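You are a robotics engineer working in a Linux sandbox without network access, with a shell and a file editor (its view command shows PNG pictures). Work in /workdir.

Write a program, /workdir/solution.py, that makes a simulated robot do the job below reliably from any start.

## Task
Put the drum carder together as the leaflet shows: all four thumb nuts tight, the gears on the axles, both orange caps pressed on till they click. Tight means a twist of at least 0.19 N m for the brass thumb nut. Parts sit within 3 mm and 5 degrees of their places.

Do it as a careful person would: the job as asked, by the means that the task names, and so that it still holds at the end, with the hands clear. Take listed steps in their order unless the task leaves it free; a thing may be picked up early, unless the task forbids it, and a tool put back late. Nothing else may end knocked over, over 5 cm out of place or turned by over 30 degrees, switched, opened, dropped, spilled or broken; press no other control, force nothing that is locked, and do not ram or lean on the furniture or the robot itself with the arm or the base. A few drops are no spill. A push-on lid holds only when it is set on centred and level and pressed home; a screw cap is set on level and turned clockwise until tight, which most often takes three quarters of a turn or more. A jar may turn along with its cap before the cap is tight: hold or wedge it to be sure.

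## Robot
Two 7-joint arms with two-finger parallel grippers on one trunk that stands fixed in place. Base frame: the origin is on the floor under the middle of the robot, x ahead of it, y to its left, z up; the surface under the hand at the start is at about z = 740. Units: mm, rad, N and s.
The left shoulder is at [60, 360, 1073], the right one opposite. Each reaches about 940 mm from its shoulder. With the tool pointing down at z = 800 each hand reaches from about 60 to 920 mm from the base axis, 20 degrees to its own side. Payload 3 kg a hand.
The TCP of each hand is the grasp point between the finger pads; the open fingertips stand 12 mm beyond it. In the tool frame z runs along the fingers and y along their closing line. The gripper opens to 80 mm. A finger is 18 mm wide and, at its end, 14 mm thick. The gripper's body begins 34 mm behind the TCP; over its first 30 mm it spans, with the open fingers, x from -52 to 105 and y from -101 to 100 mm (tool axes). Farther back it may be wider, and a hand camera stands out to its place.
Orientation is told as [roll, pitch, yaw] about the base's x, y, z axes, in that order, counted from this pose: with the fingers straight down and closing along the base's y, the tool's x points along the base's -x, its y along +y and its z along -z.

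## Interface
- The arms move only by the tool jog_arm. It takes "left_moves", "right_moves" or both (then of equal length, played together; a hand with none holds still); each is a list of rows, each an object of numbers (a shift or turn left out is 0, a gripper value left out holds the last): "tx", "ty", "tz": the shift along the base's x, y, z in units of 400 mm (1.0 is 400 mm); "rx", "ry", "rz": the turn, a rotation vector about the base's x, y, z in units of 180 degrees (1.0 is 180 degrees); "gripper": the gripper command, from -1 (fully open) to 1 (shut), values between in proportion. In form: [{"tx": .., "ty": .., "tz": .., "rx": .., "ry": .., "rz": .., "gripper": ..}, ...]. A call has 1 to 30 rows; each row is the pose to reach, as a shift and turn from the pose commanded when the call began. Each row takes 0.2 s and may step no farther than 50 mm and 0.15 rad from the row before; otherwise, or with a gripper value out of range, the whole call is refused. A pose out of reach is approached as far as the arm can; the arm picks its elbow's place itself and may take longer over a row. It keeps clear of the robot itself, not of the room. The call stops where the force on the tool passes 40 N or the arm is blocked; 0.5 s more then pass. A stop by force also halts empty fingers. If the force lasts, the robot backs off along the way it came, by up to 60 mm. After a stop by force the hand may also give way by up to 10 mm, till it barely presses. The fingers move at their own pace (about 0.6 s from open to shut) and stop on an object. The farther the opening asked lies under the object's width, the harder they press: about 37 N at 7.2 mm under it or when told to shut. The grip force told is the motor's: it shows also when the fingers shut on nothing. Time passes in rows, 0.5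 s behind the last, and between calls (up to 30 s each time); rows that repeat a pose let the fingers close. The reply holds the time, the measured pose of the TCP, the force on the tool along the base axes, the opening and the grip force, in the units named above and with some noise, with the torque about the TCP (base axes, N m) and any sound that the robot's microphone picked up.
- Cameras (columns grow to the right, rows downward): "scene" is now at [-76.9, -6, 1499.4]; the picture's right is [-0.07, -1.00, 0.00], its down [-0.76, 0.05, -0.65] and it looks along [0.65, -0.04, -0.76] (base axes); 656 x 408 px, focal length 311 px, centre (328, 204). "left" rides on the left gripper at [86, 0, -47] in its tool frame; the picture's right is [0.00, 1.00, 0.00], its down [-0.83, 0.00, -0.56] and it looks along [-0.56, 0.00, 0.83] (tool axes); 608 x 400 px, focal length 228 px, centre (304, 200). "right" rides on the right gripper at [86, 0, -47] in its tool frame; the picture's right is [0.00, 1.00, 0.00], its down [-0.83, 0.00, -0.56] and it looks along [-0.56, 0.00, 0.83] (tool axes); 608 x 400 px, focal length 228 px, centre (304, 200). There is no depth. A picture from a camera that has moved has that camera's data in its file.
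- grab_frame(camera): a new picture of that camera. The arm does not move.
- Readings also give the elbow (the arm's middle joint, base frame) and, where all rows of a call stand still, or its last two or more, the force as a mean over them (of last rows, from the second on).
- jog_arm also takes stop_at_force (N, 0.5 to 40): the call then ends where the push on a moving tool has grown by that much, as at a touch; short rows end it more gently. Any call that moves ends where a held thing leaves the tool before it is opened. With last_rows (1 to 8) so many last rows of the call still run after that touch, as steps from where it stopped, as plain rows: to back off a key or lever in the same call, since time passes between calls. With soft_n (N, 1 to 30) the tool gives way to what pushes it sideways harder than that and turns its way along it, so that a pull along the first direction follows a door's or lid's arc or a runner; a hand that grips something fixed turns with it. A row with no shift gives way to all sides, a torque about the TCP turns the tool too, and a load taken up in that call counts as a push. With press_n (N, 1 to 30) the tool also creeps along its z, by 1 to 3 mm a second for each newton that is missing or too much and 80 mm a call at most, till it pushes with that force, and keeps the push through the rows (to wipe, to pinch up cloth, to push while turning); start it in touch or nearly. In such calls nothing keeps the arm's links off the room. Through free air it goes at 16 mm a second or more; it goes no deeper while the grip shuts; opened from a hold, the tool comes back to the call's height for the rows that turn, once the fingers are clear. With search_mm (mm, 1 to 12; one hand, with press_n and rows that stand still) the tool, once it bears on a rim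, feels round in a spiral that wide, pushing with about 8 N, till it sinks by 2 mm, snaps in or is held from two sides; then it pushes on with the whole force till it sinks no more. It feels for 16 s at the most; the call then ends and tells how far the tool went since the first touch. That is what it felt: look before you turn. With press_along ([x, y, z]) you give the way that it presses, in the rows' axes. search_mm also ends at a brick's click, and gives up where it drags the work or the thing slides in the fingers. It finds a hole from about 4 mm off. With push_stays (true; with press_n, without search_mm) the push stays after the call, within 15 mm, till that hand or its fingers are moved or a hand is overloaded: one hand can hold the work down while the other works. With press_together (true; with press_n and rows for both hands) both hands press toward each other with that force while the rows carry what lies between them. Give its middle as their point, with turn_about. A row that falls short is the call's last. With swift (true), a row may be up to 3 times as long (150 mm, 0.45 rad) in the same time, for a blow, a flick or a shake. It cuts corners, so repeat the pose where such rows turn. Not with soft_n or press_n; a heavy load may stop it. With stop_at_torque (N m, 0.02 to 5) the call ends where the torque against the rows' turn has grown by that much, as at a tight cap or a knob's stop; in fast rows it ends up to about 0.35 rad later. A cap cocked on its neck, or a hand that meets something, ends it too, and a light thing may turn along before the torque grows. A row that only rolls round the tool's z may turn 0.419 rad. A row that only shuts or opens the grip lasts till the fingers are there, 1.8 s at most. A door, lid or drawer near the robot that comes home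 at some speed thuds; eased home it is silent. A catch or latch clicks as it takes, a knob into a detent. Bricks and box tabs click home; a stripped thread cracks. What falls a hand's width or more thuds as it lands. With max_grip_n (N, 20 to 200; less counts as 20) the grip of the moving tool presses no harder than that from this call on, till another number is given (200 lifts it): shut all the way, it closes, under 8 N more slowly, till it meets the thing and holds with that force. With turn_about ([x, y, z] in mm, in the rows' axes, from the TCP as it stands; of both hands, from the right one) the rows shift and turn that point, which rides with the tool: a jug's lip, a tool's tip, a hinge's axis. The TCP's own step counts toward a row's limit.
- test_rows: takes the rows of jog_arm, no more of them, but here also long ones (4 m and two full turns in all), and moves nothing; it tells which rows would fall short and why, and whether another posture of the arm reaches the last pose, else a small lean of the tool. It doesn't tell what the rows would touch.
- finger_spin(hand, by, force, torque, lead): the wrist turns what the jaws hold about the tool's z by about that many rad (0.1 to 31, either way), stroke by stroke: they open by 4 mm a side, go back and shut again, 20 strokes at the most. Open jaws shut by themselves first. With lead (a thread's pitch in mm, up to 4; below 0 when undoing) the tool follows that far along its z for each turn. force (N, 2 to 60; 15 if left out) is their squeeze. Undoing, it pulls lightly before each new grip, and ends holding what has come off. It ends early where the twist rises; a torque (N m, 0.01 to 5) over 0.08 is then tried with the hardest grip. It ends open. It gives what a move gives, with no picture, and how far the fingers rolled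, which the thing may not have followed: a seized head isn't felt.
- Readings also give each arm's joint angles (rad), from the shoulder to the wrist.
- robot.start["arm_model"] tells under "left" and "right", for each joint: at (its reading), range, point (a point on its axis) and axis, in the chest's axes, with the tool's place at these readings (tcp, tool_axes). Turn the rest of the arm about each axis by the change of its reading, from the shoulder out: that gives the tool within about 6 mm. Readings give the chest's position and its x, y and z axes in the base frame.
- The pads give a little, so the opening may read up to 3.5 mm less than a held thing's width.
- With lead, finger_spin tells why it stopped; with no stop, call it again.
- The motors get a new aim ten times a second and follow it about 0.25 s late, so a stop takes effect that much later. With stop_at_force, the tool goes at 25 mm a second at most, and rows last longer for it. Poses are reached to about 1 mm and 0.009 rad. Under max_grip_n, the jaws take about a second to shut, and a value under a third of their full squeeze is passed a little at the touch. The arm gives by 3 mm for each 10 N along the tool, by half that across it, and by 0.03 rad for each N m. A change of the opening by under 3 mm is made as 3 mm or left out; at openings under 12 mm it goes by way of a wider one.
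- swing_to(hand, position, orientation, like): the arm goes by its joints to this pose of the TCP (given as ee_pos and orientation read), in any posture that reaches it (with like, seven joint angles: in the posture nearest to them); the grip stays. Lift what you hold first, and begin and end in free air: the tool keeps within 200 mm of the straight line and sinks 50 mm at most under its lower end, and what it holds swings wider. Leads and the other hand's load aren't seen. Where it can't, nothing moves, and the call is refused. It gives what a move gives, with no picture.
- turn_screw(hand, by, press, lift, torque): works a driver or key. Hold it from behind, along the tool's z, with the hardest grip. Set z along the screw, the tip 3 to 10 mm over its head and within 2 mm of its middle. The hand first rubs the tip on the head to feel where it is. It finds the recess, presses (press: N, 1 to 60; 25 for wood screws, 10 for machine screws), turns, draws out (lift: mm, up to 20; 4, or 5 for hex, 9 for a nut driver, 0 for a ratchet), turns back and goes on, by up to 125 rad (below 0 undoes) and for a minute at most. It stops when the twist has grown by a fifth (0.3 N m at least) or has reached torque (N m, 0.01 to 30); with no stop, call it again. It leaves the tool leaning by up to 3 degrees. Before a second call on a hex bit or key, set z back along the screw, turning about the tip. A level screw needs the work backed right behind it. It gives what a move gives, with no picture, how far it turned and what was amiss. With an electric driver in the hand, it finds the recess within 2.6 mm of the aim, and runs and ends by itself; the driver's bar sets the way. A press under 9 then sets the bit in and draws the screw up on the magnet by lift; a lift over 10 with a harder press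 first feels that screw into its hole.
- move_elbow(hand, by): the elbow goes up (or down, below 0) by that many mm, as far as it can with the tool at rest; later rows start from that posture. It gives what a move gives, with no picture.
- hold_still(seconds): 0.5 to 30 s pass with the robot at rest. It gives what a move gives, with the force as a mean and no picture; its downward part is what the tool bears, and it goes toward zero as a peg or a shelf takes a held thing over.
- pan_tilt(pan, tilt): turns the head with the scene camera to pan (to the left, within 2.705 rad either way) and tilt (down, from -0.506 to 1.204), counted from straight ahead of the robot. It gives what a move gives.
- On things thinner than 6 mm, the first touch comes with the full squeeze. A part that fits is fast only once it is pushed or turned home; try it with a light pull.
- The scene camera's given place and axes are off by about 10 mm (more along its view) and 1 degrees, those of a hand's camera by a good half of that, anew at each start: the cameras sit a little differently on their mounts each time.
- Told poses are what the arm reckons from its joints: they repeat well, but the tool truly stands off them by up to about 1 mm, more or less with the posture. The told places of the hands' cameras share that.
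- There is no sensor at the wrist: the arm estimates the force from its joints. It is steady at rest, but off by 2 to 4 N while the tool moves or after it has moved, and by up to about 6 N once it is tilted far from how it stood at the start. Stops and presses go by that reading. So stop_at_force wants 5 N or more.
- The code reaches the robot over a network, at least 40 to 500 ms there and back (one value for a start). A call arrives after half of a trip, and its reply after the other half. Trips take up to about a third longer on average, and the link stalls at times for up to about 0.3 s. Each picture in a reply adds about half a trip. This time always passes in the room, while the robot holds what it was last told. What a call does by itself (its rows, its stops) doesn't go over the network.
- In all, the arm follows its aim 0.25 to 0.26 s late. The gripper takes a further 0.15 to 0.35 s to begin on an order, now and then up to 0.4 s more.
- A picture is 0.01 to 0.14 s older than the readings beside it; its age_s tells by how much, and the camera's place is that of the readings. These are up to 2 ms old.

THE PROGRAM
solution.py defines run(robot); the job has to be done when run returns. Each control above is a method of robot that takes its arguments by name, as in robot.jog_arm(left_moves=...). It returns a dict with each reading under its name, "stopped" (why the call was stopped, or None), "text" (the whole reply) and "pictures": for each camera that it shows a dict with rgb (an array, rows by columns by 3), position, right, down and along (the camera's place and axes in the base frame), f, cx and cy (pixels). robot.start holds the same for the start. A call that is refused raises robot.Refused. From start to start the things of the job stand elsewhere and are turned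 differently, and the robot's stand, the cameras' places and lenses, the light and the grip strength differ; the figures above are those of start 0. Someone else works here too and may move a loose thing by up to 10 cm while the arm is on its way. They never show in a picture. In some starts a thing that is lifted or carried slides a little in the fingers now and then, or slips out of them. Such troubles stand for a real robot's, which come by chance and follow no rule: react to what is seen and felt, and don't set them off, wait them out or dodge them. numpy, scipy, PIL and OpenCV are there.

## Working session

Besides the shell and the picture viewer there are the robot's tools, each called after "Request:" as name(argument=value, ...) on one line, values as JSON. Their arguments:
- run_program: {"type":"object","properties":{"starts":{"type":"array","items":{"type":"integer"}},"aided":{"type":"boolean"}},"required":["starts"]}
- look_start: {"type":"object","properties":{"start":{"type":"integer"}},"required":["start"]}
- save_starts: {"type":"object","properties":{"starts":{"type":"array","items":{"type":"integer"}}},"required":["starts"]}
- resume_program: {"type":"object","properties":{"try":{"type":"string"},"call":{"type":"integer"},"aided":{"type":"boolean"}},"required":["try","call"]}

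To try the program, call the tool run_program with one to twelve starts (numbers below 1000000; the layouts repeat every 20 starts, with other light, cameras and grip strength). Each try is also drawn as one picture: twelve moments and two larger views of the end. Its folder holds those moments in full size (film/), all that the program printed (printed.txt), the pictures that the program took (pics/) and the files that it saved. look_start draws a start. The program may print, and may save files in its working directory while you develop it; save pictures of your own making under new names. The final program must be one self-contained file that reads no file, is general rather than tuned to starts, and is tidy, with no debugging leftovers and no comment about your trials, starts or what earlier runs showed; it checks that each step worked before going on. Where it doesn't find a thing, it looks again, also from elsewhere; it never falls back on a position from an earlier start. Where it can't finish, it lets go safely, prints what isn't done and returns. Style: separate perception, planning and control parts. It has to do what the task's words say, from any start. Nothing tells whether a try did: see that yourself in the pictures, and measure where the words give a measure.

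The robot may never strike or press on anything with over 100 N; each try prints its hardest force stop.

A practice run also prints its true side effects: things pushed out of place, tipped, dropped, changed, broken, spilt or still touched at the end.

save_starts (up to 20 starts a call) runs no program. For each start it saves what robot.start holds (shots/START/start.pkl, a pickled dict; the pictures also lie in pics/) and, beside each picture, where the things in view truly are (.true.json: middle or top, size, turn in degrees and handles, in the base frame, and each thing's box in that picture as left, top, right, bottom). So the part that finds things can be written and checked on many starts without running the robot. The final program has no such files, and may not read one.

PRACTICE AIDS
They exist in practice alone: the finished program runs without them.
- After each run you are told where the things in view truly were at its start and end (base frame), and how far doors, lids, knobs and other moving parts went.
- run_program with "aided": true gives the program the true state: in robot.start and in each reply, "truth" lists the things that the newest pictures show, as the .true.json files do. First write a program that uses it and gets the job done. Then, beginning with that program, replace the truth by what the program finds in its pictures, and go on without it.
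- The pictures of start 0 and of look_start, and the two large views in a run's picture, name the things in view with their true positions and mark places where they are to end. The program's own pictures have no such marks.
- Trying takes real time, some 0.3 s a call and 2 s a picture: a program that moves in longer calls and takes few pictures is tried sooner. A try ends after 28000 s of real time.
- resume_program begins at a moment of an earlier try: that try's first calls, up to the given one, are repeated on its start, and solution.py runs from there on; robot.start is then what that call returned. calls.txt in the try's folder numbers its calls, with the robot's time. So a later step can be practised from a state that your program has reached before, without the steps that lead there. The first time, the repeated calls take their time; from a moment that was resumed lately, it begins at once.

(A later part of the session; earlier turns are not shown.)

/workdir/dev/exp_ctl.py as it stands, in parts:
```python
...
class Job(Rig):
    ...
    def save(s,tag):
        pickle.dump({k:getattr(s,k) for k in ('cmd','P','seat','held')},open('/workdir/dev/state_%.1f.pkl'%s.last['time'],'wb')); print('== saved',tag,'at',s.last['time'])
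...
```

Request:
run_program(starts=[600,602,603,605,607,608,612,615,618,619])

```text
start 600: the program ran to its end; ended at 2390 s after 1417 calls; force stops 1, the hardest at 40 N; side effects: none; picture: runs/043_start600/film.png
truly, at the start (base frame, mm): carder side wall middle [727.0, 132.0, 781.0], turned -18.0 degrees; green bearing rail middle [698.0, 46.0, 761.0], turned -18.0 degrees; carder side wall middle [712.0, 88.0, 781.0], turned -18.0 degrees; green bearing rail middle [686.0, 8.0, 761.0], turned -18.0 degrees; carder feed chute middle [541.0, 177.0, 769.0], turned -108.0 degrees; large carding drum middle [589.0, -349.0, 797.0], turned -108.0 degrees; small carding drum middle [405.0, -320.0, 777.0], turned -108.0 degrees; packer brush bar middle [500.0, 52.0, 759.0], turned -108.0 degrees; red drum guard middle [516.0, 104.0, 759.0], turned -108.0 degrees; large white gear middle [440.0, -131.0, 799.0], turned -108.0 degrees; black crank gear middle [395.0, -222.0, 787.0], turned -108.0 degrees; brass thumb nut middle [396.0, 17.0, 748.0], turned -128.0 degrees; brass thumb nut middle [422.0, 87.0, 748.0], turned -174.0 degrees; brass thumb nut middle [419.0, 170.0, 747.0], turned 180.0 degrees; brass thumb nut middle [494.0, -218.0, 754.0], turned -161.0 degrees; orange axle cap middle [599.0, 118.0, 755.0], turned -108.0 degrees
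truly, at the end (base frame, mm): carder side wall middle [689.0, -171.0, 799.0], turned -112.0 degrees; green bearing rail middle [625.0, -145.0, 836.0], turned -112.0 degrees; carder side wall middle [625.0, -145.0, 799.0], turned -112.0 degrees; green bearing rail middle [689.0, -171.0, 836.0], turned -113.0 degrees; carder feed chute middle [692.0, -71.0, 790.0], turned -112.0 degrees; large carding drum middle [628.0, -165.0, 824.0], turned -113.0 degrees; small carding drum middle [655.0, -102.0, 824.0], turned -112.0 degrees; packer brush bar middle [630.0, -224.0, 848.0], turned -112.0 degrees; red drum guard middle [682.0, -98.0, 848.0], turned -112.0 degrees; large white gear middle [621.0, -88.0, 823.0], turned -112.0 degrees; black crank gear middle [581.0, -146.0, 811.0], turned -113.0 degrees; brass thumb nut middle [655.0, -75.0, 860.0], turned -101.0 degrees; brass thumb nut middle [660.0, -241.0, 860.0], turned 52.0 degrees; brass thumb nut middle [597.0, -215.0, 860.0], turned -74.0 degrees; brass thumb nut middle [718.0, -100.0, 860.0], turned -143.0 degrees; orange axle cap middle [570.0, -140.0, 824.0], turned -113.0 degrees
The drum carder is put together.

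start 602: the program ran to its end; ended at 1922 s after 1012 calls; force stops 0; side effects: none; picture: runs/043_start602/film.png
truly, at the start (base frame, mm): carder side wall middle [677.0, 182.0, 781.0], turned -18.0 degrees; green bearing rail middle [648.0, 96.0, 761.0], turned -18.0 degrees; carder side wall middle [662.0, 138.0, 781.0], turned -18.0 degrees; green bearing rail middle [636.0, 58.0, 761.0], turned -18.0 degrees; carder feed chute middle [368.0, 192.0, 762.0], turned 59.0 degrees; large carding drum middle [539.0, -299.0, 797.0], turned -108.0 degrees; small carding drum middle [355.0, -270.0, 777.0], turned -108.0 degrees; packer brush bar middle [450.0, 102.0, 759.0], turned -108.0 degrees; red drum guard middle [466.0, 154.0, 759.0], turned -108.0 degrees; large white gear middle [390.0, -81.0, 799.0], turned -108.0 degrees; black crank gear middle [345.0, -172.0, 787.0], turned -108.0 degrees; brass thumb nut middle [354.0, 82.0, 748.0], turned 178.0 degrees; brass thumb nut middle [384.0, 11.0, 754.0], turned -108.0 degrees; brass thumb nut middle [469.0, 234.0, 754.0], turned -139.0 degrees; brass thumb nut middle [443.0, 1.0, 754.0], turned -120.0 degrees; orange axle cap middle [549.0, 168.0, 755.0], turned -108.0 degrees
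truly, at the end (base frame, mm): carder side wall middle [566.0, -84.0, 799.0], turned -109.0 degrees; green bearing rail middle [566.0, -84.0, 836.0], turned -109.0 degrees; carder side wall middle [631.0, -107.0, 799.0], turned -109.0 degrees; green bearing rail middle [630.0, -107.0, 836.0], turned -109.0 degrees; carder feed chute middle [628.0, -7.0, 790.0], turned -109.0 degrees; large carding drum middle [570.0, -105.0, 824.0], turned -108.0 degrees; small carding drum middle [593.0, -40.0, 824.0], turned -108.0 degrees; packer brush bar middle [574.0, -165.0, 848.0], turned -110.0 degrees; red drum guard middle [620.0, -34.0, 848.0], turned -109.0 degrees; large white gear middle [559.0, -29.0, 823.0], turned -108.0 degrees; black crank gear middle [521.0, -91.0, 811.0], turned -108.0 degrees; brass thumb nut middle [605.0, -179.0, 860.0], turned -72.0 degrees; brass thumb nut middle [541.0, -157.0, 860.0], turned 108.0 degrees; brass thumb nut middle [655.0, -35.0, 860.0], turned 26.0 degrees; brass thumb nut middle [590.0, -13.0, 860.0], turned -86.0 degrees; orange axle cap middle [510.0, -85.0, 824.0], turned -108.0 degrees
The drum carder is put together.

start 603: the program ran to its end; ended at 2052 s after 1048 calls; force stops 0; side effects: none; picture: runs/043_start603/film.png
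truly, at the start (base frame, mm): carder side wall middle [727.0, 332.0, 781.0], turned -18.0 degrees; green bearing rail middle [698.0, 245.0, 761.0], turned -18.0 degrees; carder side wall middle [712.0, 288.0, 781.0], turned -18.0 degrees; green bearing rail middle [686.0, 207.0, 761.0], turned -18.0 degrees; carder feed chute middle [541.0, 377.0, 769.0], turned -108.0 degrees; large carding drum middle [589.0, -149.0, 797.0], turned -108.0 degrees; small carding drum middle [405.0, -120.0, 777.0], turned -108.0 degrees; packer brush bar middle [500.0, 252.0, 759.0], turned -108.0 degrees; red drum guard middle [517.0, 304.0, 759.0], turned -108.0 degrees; large white gear middle [440.0, 69.0, 799.0], turned -108.0 degrees; black crank gear middle [395.0, -22.0, 787.0], turned -108.0 degrees; brass thumb nut middle [470.0, -19.0, 754.0], turned 81.0 degrees; brass thumb nut middle [441.0, 310.0, 754.0], turned -179.0 degrees; brass thumb nut middle [445.0, 192.0, 754.0], turned -70.0 degrees; brass thumb nut middle [487.0, 143.0, 754.0], turned -108.0 degrees; orange axle cap middle [599.0, 318.0, 755.0], turned -108.0 degrees
truly, at the end (base frame, mm): carder side wall middle [610.0, 69.0, 799.0], turned -112.0 degrees; green bearing rail middle [610.0, 69.0, 836.0], turned -111.0 degrees; carder side wall middle [674.0, 43.0, 799.0], turned -112.0 degrees; green bearing rail middle [673.0, 43.0, 836.0], turned -112.0 degrees; large carding drum middle [613.0, 48.0, 824.0], turned -111.0 degrees; small carding drum middle [639.0, 112.0, 824.0], turned -112.0 degrees; packer brush bar middle [616.0, -11.0, 848.0], turned -112.0 degrees; red drum guard middle [666.0, 117.0, 848.0], turned -112.0 degrees; large white gear middle [605.0, 125.0, 823.0], turned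 -112.0 degrees; black crank gear middle [565.0, 64.0, 811.0], turned -111.0 degrees; brass thumb nut middle [638.0, 139.0, 860.0], turned -4.0 degrees; brass thumb nut middle [646.0, -27.0, 860.0], turned 174.0 degrees; brass thumb nut middle [701.0, 114.0, 860.0], turned -63.0 degrees; brass thumb nut middle [582.0, -2.0, 860.0], turned -109.0 degrees; orange axle cap middle [580.0, 135.0, 824.0], turned -112.0 degrees; orange axle cap middle [554.0, 71.0, 824.0], turned -111.0 degrees
The drum carder is put together.

start 605: the program ran to its end; ended at 2034 s after 1102 calls; force stops 0; side effects: none; picture: runs/043_start605/film.png
truly, at the start (base frame, mm): carder side wall middle [677.0, 182.0, 781.0], turned -18.0 degrees; green bearing rail middle [648.0, 96.0, 761.0], turned -18.0 degrees; carder side wall middle [662.0, 138.0, 781.0], turned -18.0 degrees; green bearing rail middle [636.0, 58.0, 761.0], turned -18.0 degrees; carder feed chute middle [377.0, 176.0, 767.0], turned -89.0 degrees; large carding drum middle [539.0, -299.0, 797.0], turned -108.0 degrees; small carding drum middle [355.0, -270.0, 777.0], turned -108.0 degrees; packer brush bar middle [450.0, 102.0, 759.0], turned -108.0 degrees; red drum guard middle [466.0, 154.0, 759.0], turned -108.0 degrees; large white gear middle [390.0, -81.0, 799.0], turned -108.0 degrees; black crank gear middle [345.0, -172.0, 787.0], turned -108.0 degrees; brass thumb nut middle [458.0, -18.0, 754.0], turned 109.0 degrees; brass thumb nut middle [439.0, -175.0, 754.0], turned 176.0 degrees; brass thumb nut middle [355.0, 17.0, 754.0], turned 173.0 degrees; brass thumb nut middle [506.0, 222.0, 754.0], turned 70.0 degrees; orange axle cap middle [549.0, 168.0, 755.0], turned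 -108.0 degrees
truly, at the end (base frame, mm): carder side wall middle [561.0, -87.0, 799.0], turned -109.0 degrees; green bearing rail middle [561.0, -87.0, 836.0], turned 71.0 degrees; carder side wall middle [626.0, -109.0, 799.0], turned -109.0 degrees; green bearing rail middle [626.0, -109.0, 836.0], turned -109.0 degrees; carder feed chute middle [624.0, -10.0, 790.0], turned -109.0 degrees; large carding drum middle [566.0, -107.0, 824.0], turned -108.0 degrees; small carding drum middle [588.0, -42.0, 824.0], turned -108.0 degrees; packer brush bar middle [571.0, -166.0, 848.0], turned -109.0 degrees; red drum guard middle [615.0, -37.0, 848.0], turned -109.0 degrees; large white gear middle [554.0, -30.0, 823.0], turned -108.0 degrees; black crank gear middle [517.0, -91.0, 811.0], turned -108.0 degrees; brass thumb nut middle [587.0, -15.0, 860.0], turned 30.0 degrees; brass thumb nut middle [601.0, -181.0, 860.0], turned 126.0 degrees; brass thumb nut middle [651.0, -37.0, 860.0], turned -156.0 degrees; brass thumb nut middle [537.0, -159.0, 860.0], turned 121.0 degrees; orange axle cap middle [528.0, -22.0, 824.0], turned -109.0 degrees
The drum carder is put together.

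start 607: the program ran to its end; ended at 2134 s after 1100 calls; force stops 0; side effects: none; picture: runs/043_start607/film.png
truly, at the start (base frame, mm): carder side wall middle [727.0, 182.0, 781.0], turned -18.0 degrees; green bearing rail middle [698.0, 96.0, 761.0], turned -18.0 degrees; carder side wall middle [712.0, 138.0, 781.0], turned -18.0 degrees; green bearing rail middle [686.0, 58.0, 761.0], turned -18.0 degrees; carder feed chute middle [541.0, 227.0, 769.0], turned -108.0 degrees; large carding drum middle [589.0, -299.0, 797.0], turned -108.0 degrees; small carding drum middle [405.0, -270.0, 777.0], turned -108.0 degrees; packer brush bar middle [500.0, 102.0, 759.0], turned -108.0 degrees; red drum guard middle [516.0, 154.0, 759.0], turned -108.0 degrees; large white gear middle [440.0, -81.0, 799.0], turned -108.0 degrees; black crank gear middle [395.0, -172.0, 787.0], turned -108.0 degrees; brass thumb nut middle [405.0, 86.0, 748.0], turned 96.0 degrees; brass thumb nut middle [495.0, -198.0, 754.0], turned -157.0 degrees; brass thumb nut middle [408.0, 193.0, 747.0], turned -141.0 degrees; brass thumb nut middle [461.0, 18.0, 754.0], turned -72.0 degrees; orange axle cap middle [599.0, 168.0, 755.0], turned -108.0 degrees
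truly, at the end (base frame, mm): carder side wall middle [612.0, -82.0, 799.0], turned -112.0 degrees; green bearing rail middle [612.0, -82.0, 836.0], turned 68.0 degrees; carder side wall middle [675.0, -107.0, 799.0], turned -111.0 degrees; green bearing rail middle [675.0, -106.0, 836.0], turned 68.0 degrees; carder feed chute middle [678.0, -8.0, 790.0], turned -112.0 degrees; large carding drum middle [615.0, -103.0, 824.0], turned -111.0 degrees; small carding drum middle [640.0, -38.0, 824.0], turned -112.0 degrees; packer brush bar middle [617.0, -161.0, 848.0], turned -112.0 degrees; red drum guard middle [667.0, -34.0, 848.0], turned -112.0 degrees; large white gear middle [607.0, -25.0, 823.0], turned -112.0 degrees; black crank gear middle [567.0, -85.0, 811.0], turned -111.0 degrees; brass thumb nut middle [647.0, -177.0, 860.0], turned -157.0 degrees; brass thumb nut middle [584.0, -152.0, 860.0], turned 159.0 degrees; brass thumb nut middle [703.0, -36.0, 860.0], turned -52.0 degrees; brass thumb nut middle [640.0, -11.0, 860.0], turned 23.0 degrees; orange axle cap middle [556.0, -80.0, 824.0], turned -111.0 degrees
The drum carder is put together.

start 608: the program ran to its end; ended at 2165 s after 1125 calls; force stops 0; side effects: none; picture: runs/043_start608/film.png
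truly, at the start (base frame, mm): carder side wall middle [677.0, 132.0, 781.0], turned -18.0 degrees; green bearing rail middle [648.0, 45.0, 761.0], turned -18.0 degrees; carder side wall middle [662.0, 88.0, 781.0], turned -18.0 degrees; green bearing rail middle [636.0, 7.0, 761.0], turned -18.0 degrees; carder feed chute middle [369.0, 141.0, 762.0], turned -64.0 degrees; large carding drum middle [539.0, -349.0, 797.0], turned -108.0 degrees; small carding drum middle [355.0, -320.0, 777.0], turned -108.0 degrees; packer brush bar middle [450.0, 52.0, 759.0], turned -108.0 degrees; red drum guard middle [467.0, 104.0, 759.0], turned -108.0 degrees; large white gear middle [390.0, -131.0, 799.0], turned -108.0 degrees; black crank gear middle [345.0, -222.0, 787.0], turned -108.0 degrees; brass thumb nut middle [401.0, 12.0, 754.0], turned -108.0 degrees; brass thumb nut middle [383.0, -42.0, 754.0], turned 153.0 degrees; brass thumb nut middle [428.0, -157.0, 754.0], turned -89.0 degrees; brass thumb nut middle [369.0, 75.0, 750.0], turned 107.0 degrees; orange axle cap middle [549.0, 118.0, 755.0], turned -108.0 degrees
truly, at the end (base frame, mm): carder side wall middle [569.0, -139.0, 799.0], turned -107.0 degrees; green bearing rail middle [569.0, -139.0, 836.0], turned -107.0 degrees; carder side wall middle [634.0, -160.0, 799.0], turned -107.0 degrees; green bearing rail middle [634.0, -160.0, 836.0], turned -108.0 degrees; carder feed chute middle [628.0, -61.0, 790.0], turned -107.0 degrees; large carding drum middle [574.0, -160.0, 824.0], turned -108.0 degrees; small carding drum middle [595.0, -93.0, 824.0], turned -107.0 degrees; packer brush bar middle [580.0, -218.0, 848.0], turned -107.0 degrees; red drum guard middle [620.0, -87.0, 848.0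], turned -107.0 degrees; large white gear middle [560.0, -82.0, 823.0], turned -107.0 degrees; black crank gear middle [525.0, -143.0, 811.0], turned -108.0 degrees; brass thumb nut middle [656.0, -87.0, 860.0], turned 173.0 degrees; brass thumb nut middle [592.0, -67.0, 860.0], turned 163.0 degrees; brass thumb nut middle [546.0, -212.0, 860.0], turned -67.0 degrees; brass thumb nut middle [611.0, -232.0, 860.0], turned 28.0 degrees; orange axle cap middle [514.0, -140.0, 824.0], turned -108.0 degrees
The drum carder is put together.

start 612: the program ran to its end; ended at 2044 s after 1145 calls; force stops 0; side effects: none; picture: runs/043_start612/film.png
truly, at the start (base frame, mm): carder side wall middle [677.0, 232.0, 781.0], turned -18.0 degrees; green bearing rail middle [648.0, 146.0, 761.0], turned -18.0 degrees; carder side wall middle [662.0, 188.0, 781.0], turned -18.0 degrees; green bearing rail middle [636.0, 108.0, 761.0], turned -18.0 degrees; carder feed chute middle [491.0, 277.0, 769.0], turned -108.0 degrees; large carding drum middle [539.0, -249.0, 797.0], turned -108.0 degrees; small carding drum middle [355.0, -220.0, 777.0], turned -108.0 degrees; packer brush bar middle [450.0, 152.0, 759.0], turned -108.0 degrees; red drum guard middle [466.0, 204.0, 759.0], turned -108.0 degrees; large white gear middle [390.0, -31.0, 799.0], turned -108.0 degrees; black crank gear middle [345.0, -122.0, 787.0], turned -108.0 degrees; brass thumb nut middle [374.0, 135.0, 754.0], turned 75.0 degrees; brass thumb nut middle [437.0, 38.0, 754.0], turned -64.0 degrees; brass thumb nut middle [389.0, 209.0, 754.0], turned 164.0 degrees; brass thumb nut middle [437.0, 97.0, 754.0], turned 177.0 degrees; orange axle cap middle [549.0,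 218.0, 755.0], turned -108.0 degrees
truly, at the end (base frame, mm): carder side wall middle [637.0, -63.0, 799.0], turned -112.0 degrees; green bearing rail middle [573.0, -37.0, 836.0], turned -112.0 degrees; carder side wall middle [574.0, -37.0, 799.0], turned -112.0 degrees; green bearing rail middle [636.0, -63.0, 836.0], turned -112.0 degrees; carder feed chute middle [640.0, 37.0, 790.0], turned -111.0 degrees; large carding drum middle [577.0, -58.0, 824.0], turned -112.0 degrees; small carding drum middle [603.0, 6.0, 824.0], turned -112.0 degrees; packer brush bar middle [578.0, -116.0, 848.0], turned -112.0 degrees; red drum guard middle [629.0, 11.0, 848.0], turned -113.0 degrees; large white gear middle [569.0, 20.0, 823.0], turned -112.0 degrees; black crank gear middle [529.0, -38.0, 811.0], turned -112.0 degrees; brass thumb nut middle [545.0, -107.0, 860.0], turned 29.0 degrees; brass thumb nut middle [665.0, 8.0, 860.0], turned -141.0 degrees; brass thumb nut middle [608.0, -133.0, 860.0], turned -63.0 degrees; brass thumb nut middle [602.0, 34.0, 860.0], turned 170.0 degrees; orange axle cap middle [404.0, 174.0, 755.0], turned -18.0 degrees
Stopped: the axle cap is not where it was.
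Not on the carder: axle cap.

start 615: the program ran to its end; ended at 1973 s after 1047 calls; force stops 0; side effects: none; picture: runs/043_start615/film.png
truly, at the start (base frame, mm): carder side wall middle [677.0, 232.0, 781.0], turned -18.0 degrees; green bearing rail middle [648.0, 146.0, 761.0], turned -18.0 degrees; carder side wall middle [662.0, 188.0, 781.0], turned -18.0 degrees; green bearing rail middle [636.0, 108.0, 761.0], turned -18.0 degrees; carder feed chute middle [491.0, 277.0, 769.0], turned -108.0 degrees; large carding drum middle [539.0, -249.0, 797.0], turned -108.0 degrees; small carding drum middle [355.0, -220.0, 777.0], turned -108.0 degrees; packer brush bar middle [450.0, 152.0, 759.0], turned -108.0 degrees; red drum guard middle [466.0, 204.0, 759.0], turned -108.0 degrees; large white gear middle [390.0, -31.0, 799.0], turned -108.0 degrees; black crank gear middle [345.0, -122.0, 787.0], turned -108.0 degrees; brass thumb nut middle [345.0, 181.0, 747.0], turned 2.0 degrees; brass thumb nut middle [354.0, 103.0, 754.0], turned 172.0 degrees; brass thumb nut middle [381.0, 270.0, 747.0], turned 113.0 degrees; brass thumb nut middle [434.0, -134.0, 754.0], turned 137.0 degrees; orange axle cap middle [549.0, 218.0, 755.0], turned -108.0 degrees
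truly, at the end (base frame, mm): carder side wall middle [562.0, -33.0, 799.0], turned -109.0 degrees; green bearing rail middle [562.0, -33.0, 836.0], turned -109.0 degrees; carder side wall middle [627.0, -55.0, 799.0], turned -109.0 degrees; green bearing rail middle [626.0, -56.0, 836.0], turned -109.0 degrees; carder feed chute middle [625.0, 44.0, 790.0], turned -109.0 degrees; large carding drum middle [567.0, -53.0, 824.0], turned -110.0 degrees; small carding drum middle [589.0, 12.0, 824.0], turned -109.0 degrees; packer brush bar middle [572.0, -113.0, 848.0], turned -109.0 degrees; red drum guard middle [616.0, 17.0, 848.0], turned -109.0 degrees; large white gear middle [555.0, 24.0, 823.0], turned -109.0 degrees; black crank gear middle [519.0, -35.0, 811.0], turned -110.0 degrees; brass thumb nut middle [652.0, 16.0, 860.0], turned 20.0 degrees; brass thumb nut middle [587.0, 39.0, 860.0], turned 92.0 degrees; brass thumb nut middle [602.0, -127.0, 860.0], turned -106.0 degrees; brass thumb nut middle [538.0, -105.0, 860.0], turned 127.0 degrees; orange axle cap middle [529.0, 33.0, 824.0], turned -109.0 degrees
The drum carder is put together.

start 618: the program ran to its end; ended at 2381 s after 1177 calls; force stops 0; side effects: none; picture: runs/043_start618/film.png
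truly, at the start (base frame, mm): carder side wall middle [727.0, 132.0, 781.0], turned -18.0 degrees; green bearing rail middle [698.0, 46.0, 761.0], turned -18.0 degrees; carder side wall middle [712.0, 88.0, 781.0], turned -18.0 degrees; green bearing rail middle [686.0, 8.0, 761.0], turned -18.0 degrees; carder feed chute middle [480.0, 182.0, 769.0], turned -2.0 degrees; large carding drum middle [589.0, -349.0, 797.0], turned -108.0 degrees; small carding drum middle [405.0, -320.0, 777.0], turned -108.0 degrees; packer brush bar middle [500.0, 52.0, 759.0], turned -108.0 degrees; red drum guard middle [516.0, 104.0, 759.0], turned -108.0 degrees; large white gear middle [440.0, -131.0, 799.0], turned -108.0 degrees; black crank gear middle [395.0, -222.0, 787.0], turned -108.0 degrees; brass thumb nut middle [420.0, 86.0, 748.0], turned -71.0 degrees; brass thumb nut middle [488.0, -27.0, 754.0], turned -16.0 degrees; brass thumb nut middle [483.0, -158.0, 754.0], turned 120.0 degrees; brass thumb nut middle [493.0, -106.0, 754.0], turned -113.0 degrees; orange axle cap middle [599.0, 118.0, 755.0], turned -108.0 degrees
truly, at the end (base frame, mm): carder side wall middle [619.0, -134.0, 799.0], turned -109.0 degrees; green bearing rail middle [619.0, -134.0, 836.0], turned -109.0 degrees; carder side wall middle [683.0, -156.0, 799.0], turned -109.0 degrees; green bearing rail middle [683.0, -155.0, 836.0], turned 71.0 degrees; carder feed chute middle [680.0, -57.0, 790.0], turned -108.0 degrees; large carding drum middle [623.0, -155.0, 824.0], turned -108.0 degrees; small carding drum middle [645.0, -89.0, 824.0], turned -108.0 degrees; packer brush bar middle [628.0, -213.0, 848.0], turned -109.0 degrees; red drum guard middle [672.0, -83.0, 848.0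], turned -109.0 degrees; large white gear middle [610.0, -78.0, 823.0], turned -108.0 degrees; black crank gear middle [574.0, -140.0, 811.0], turned -108.0 degrees; brass thumb nut middle [658.0, -227.0, 860.0], turned -177.0 degrees; brass thumb nut middle [643.0, -62.0, 860.0], turned -69.0 degrees; brass thumb nut middle [594.0, -206.0, 860.0], turned 43.0 degrees; brass thumb nut middle [707.0, -83.0, 860.0], turned 141.0 degrees; orange axle cap middle [562.0, -135.0, 824.0], turned -108.0 degrees
The drum carder is put together.

start 619: the program ran to its end; ended at 2216 s after 1151 calls; force stops 0; side effects: none; picture: runs/043_start619/film.png
truly, at the start (base frame, mm): carder side wall middle [677.0, 282.0, 781.0], turned -18.0 degrees; green bearing rail middle [648.0, 196.0, 761.0], turned -18.0 degrees; carder side wall middle [662.0, 238.0, 781.0], turned -18.0 degrees; green bearing rail middle [636.0, 158.0, 761.0], turned -18.0 degrees; carder feed chute middle [491.0, 327.0, 769.0], turned -108.0 degrees; large carding drum middle [539.0, -199.0, 797.0], turned -108.0 degrees; small carding drum middle [355.0, -170.0, 777.0], turned -108.0 degrees; packer brush bar middle [450.0, 202.0, 759.0], turned -108.0 degrees; red drum guard middle [466.0, 254.0, 759.0], turned -108.0 degrees; large white gear middle [390.0, 19.0, 799.0], turned -108.0 degrees; black crank gear middle [345.0, -72.0, 787.0], turned -108.0 degrees; brass thumb nut middle [448.0, -6.0, 754.0], turned -167.0 degrees; brass thumb nut middle [364.0, 309.0, 747.0], turned 174.0 degrees; brass thumb nut middle [414.0, 103.0, 754.0], turned 20.0 degrees; brass thumb nut middle [348.0, 104.0, 754.0], turned -174.0 degrees; orange axle cap middle [549.0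, 268.0, 755.0], turned -108.0 degrees
truly, at the end (base frame, mm): carder side wall middle [573.0, 15.0, 799.0], turned -111.0 degrees; green bearing rail middle [574.0, 15.0, 836.0], turned -111.0 degrees; carder side wall middle [637.0, -10.0, 799.0], turned -111.0 degrees; green bearing rail middle [637.0, -9.0, 836.0], turned -111.0 degrees; carder feed chute middle [638.0, 89.0, 790.0], turned -110.0 degrees; large carding drum middle [577.0, -6.0, 824.0], turned -110.0 degrees; small carding drum middle [602.0, 58.0, 824.0], turned -110.0 degrees; packer brush bar middle [580.0, -65.0, 848.0], turned -111.0 degrees; red drum guard middle [628.0, 63.0, 848.0], turned -111.0 degrees; large white gear middle [567.0, 71.0, 823.0], turned -110.0 degrees; black crank gear middle [529.0, 11.0, 811.0], turned -110.0 degrees; brass thumb nut middle [547.0, -57.0, 860.0], turned 139.0 degrees; brass thumb nut middle [610.0, -81.0, 860.0], turned 23.0 degrees; brass thumb nut middle [664.0, 61.0, 860.0], turned -169.0 degrees; brass thumb nut middle [600.0, 85.0, 860.0], turned 83.0 degrees; orange axle cap middle [518.0, 16.0, 824.0], turned -110.0 degrees
The drum carder is put together.
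```

```bash
cd /workdir; python3 - <<'EOF'
from PIL import Image, ImageDraw
import glob, os, json, numpy as np
rs=[600,602,603,605,607,608,612,615,618,619]
cen={600:(657,-158),602:(598,-96),603:(642,56),605:(594,-98),607:(643,-94),608:(601,-150),612:(605,-50),615:(594,-44),618:(651,-145),619:(605,3)}
out=Image.new('RGB',(5*380,2*300))
for i,r in enumerate(rs):
    f=sorted(glob.glob(f'runs/043_start{r}/film/*.png'))[-1]; im=Image.open(f).convert('RGB')
    a=np.asarray(im).astype(float)
    s=im.size[0]/656
    x=im.size[0]*(0.5-(cen[r][1]+10)/2900); y=im.size[1]*0.45
    c=im.crop((int(x-76*s),int(y-60*s),int(x+76*s),int(y+60*s))).resize((380,300),Image.LANCZOS)
    ImageDraw.Draw(c).text((4,4),str(r),fill='yellow'); out.paste(c,((i%5)*380,(i//5)*300))
out.save('pics/a.png'); print(im.size)
ps=sorted(glob.glob('runs/043_start612/pics/*.png'),key=lambda p:int(os.path.basename(p).split('_')[0]))
print([os.path.basename(p) for p in ps[-62:]])
sel=ps[-60::3][:20]
out=Image.new('RGB',(5*380,4*250))
for i,p in enumerate(sel):
    c=Image.open(p).convert('RGB').resize((380,250),Image.LANCZOS); ImageDraw.Draw(c).text((4,4),os.path.basename(p),fill='yellow'); out.paste(c,((i%5)*380,(i//5)*250))
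out.save('pics/b.png')
EOF
```

```text
(640, 400)
['962_left.png', '965_left.png', '969_left.png', '973_left.png', '975_left.png', '978_right.png', '980_right.png', '1015_left.png', '1017_left.png', '1019_left.png', '1021_left.png', '1023_left.png', '1026_right.png', '1028_right.png', '1064_left.png', '1066_left.png', '1069_left.png', '1071_left.png', '1073_left.png', '1076_left.png', '1078_left.png', '1080_left.png', '1088_left.png', '1090_left.png', '1092_left.png', '1097_left.png', '1099_left.png', '1101_left.png', '1103_left.png', '1105_left.png', '1107_left.png', '1111_left.png', '1113_left.png', '1117_left.png', '1119_left.png', '1123_left.png', '1125_left.png', '1129_left.png', '1131_left.png', '1133_left.png', '1136_left.png', '1140_left.png', '1144_left.png', '1146_left.png', '1149_right.png', '1151_right.png', '1172_left.png', '1174_left.png', '1176_left.png', '1178_left.png', '1180_left.png', '1182_left.png', '1186_left.png', '1188_left.png', '1192_left.png', '1194_left.png', '1196_left.png', '1198_left.png', '1200_left.png', '1202_left.png', '1206_left.png', '1208_left.png']
```

View /workdir/pics/a.png

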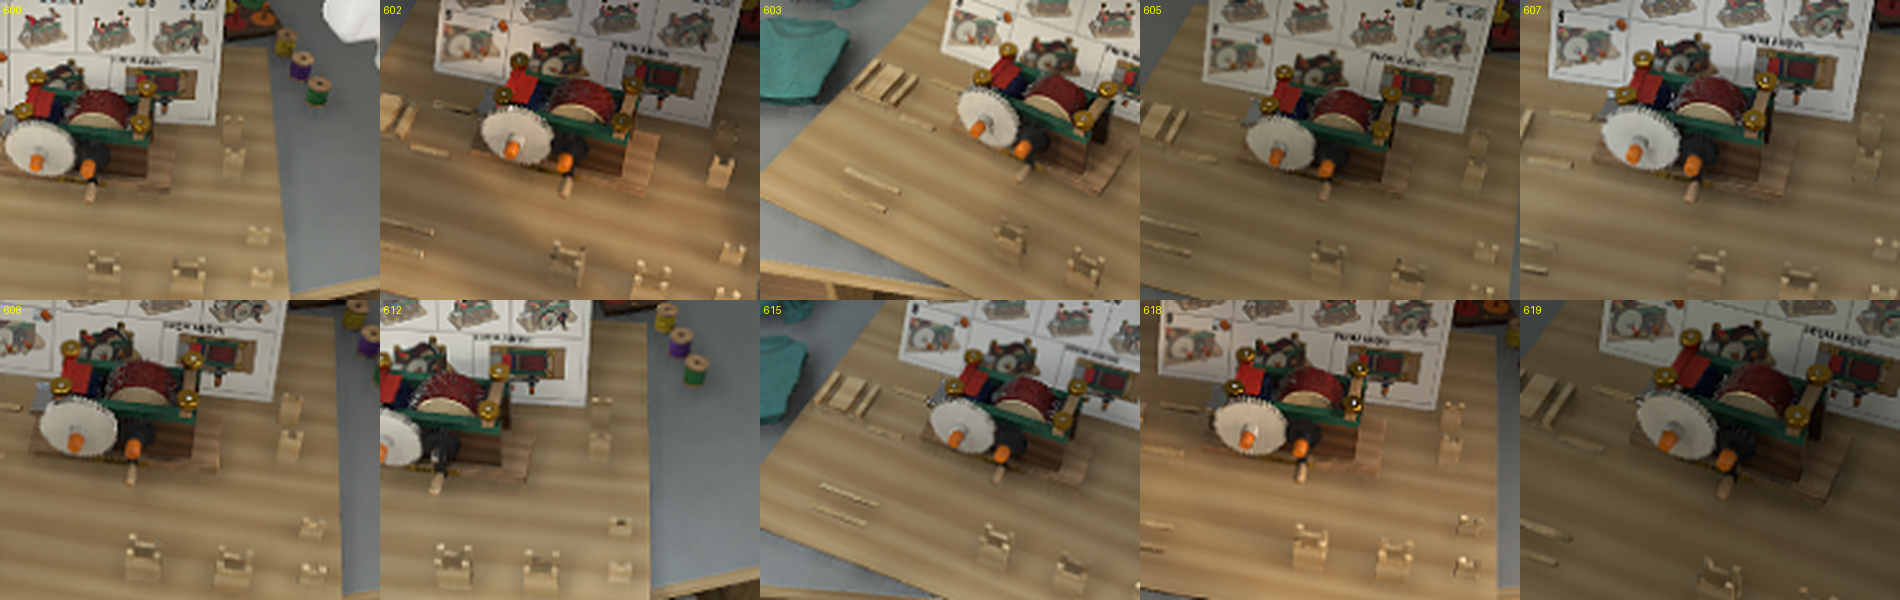

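View /workdir/pics/b.png

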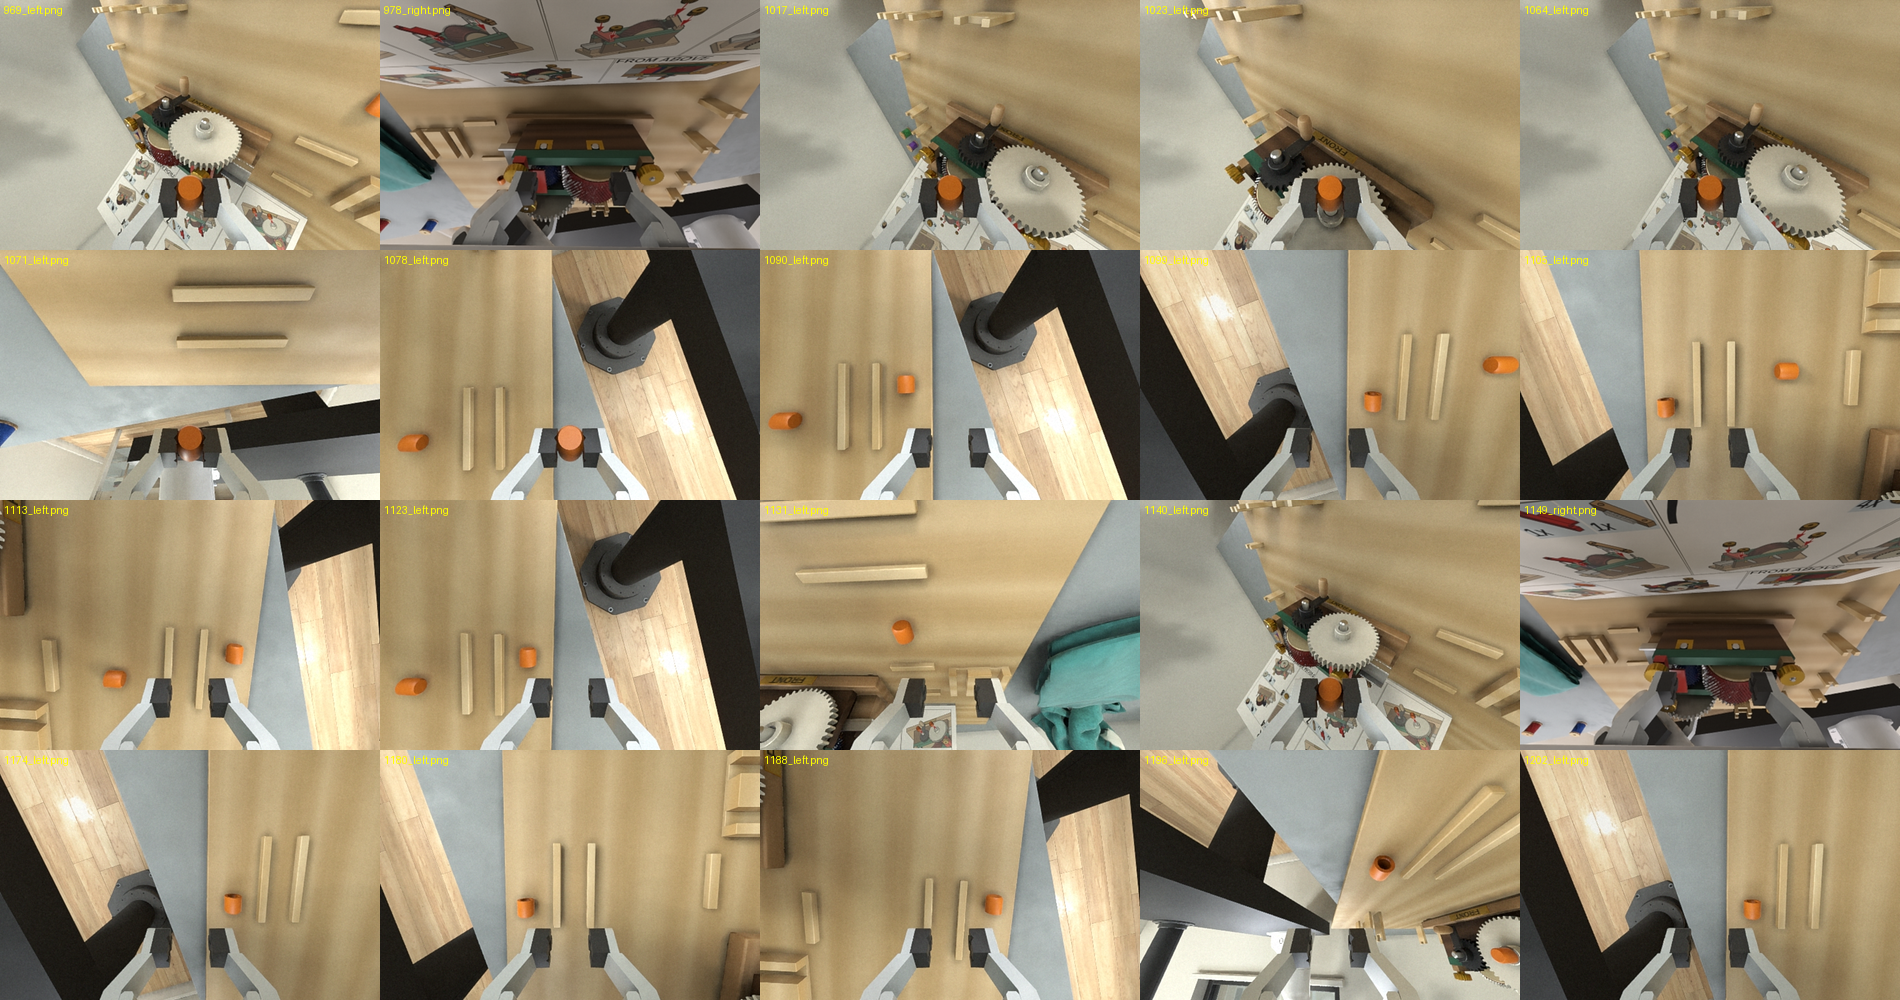

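```bash
cd /workdir && md5sum solution.py && python3 -c "import ast;ast.parse(open('solution.py').read());print('parses')" && grep -nE "open\(|pickle|np\.load|imread|truth" solution.py | head
```

```text
5e31be7a950e8b90e394d83d6916e2dc  solution.py
parses
```

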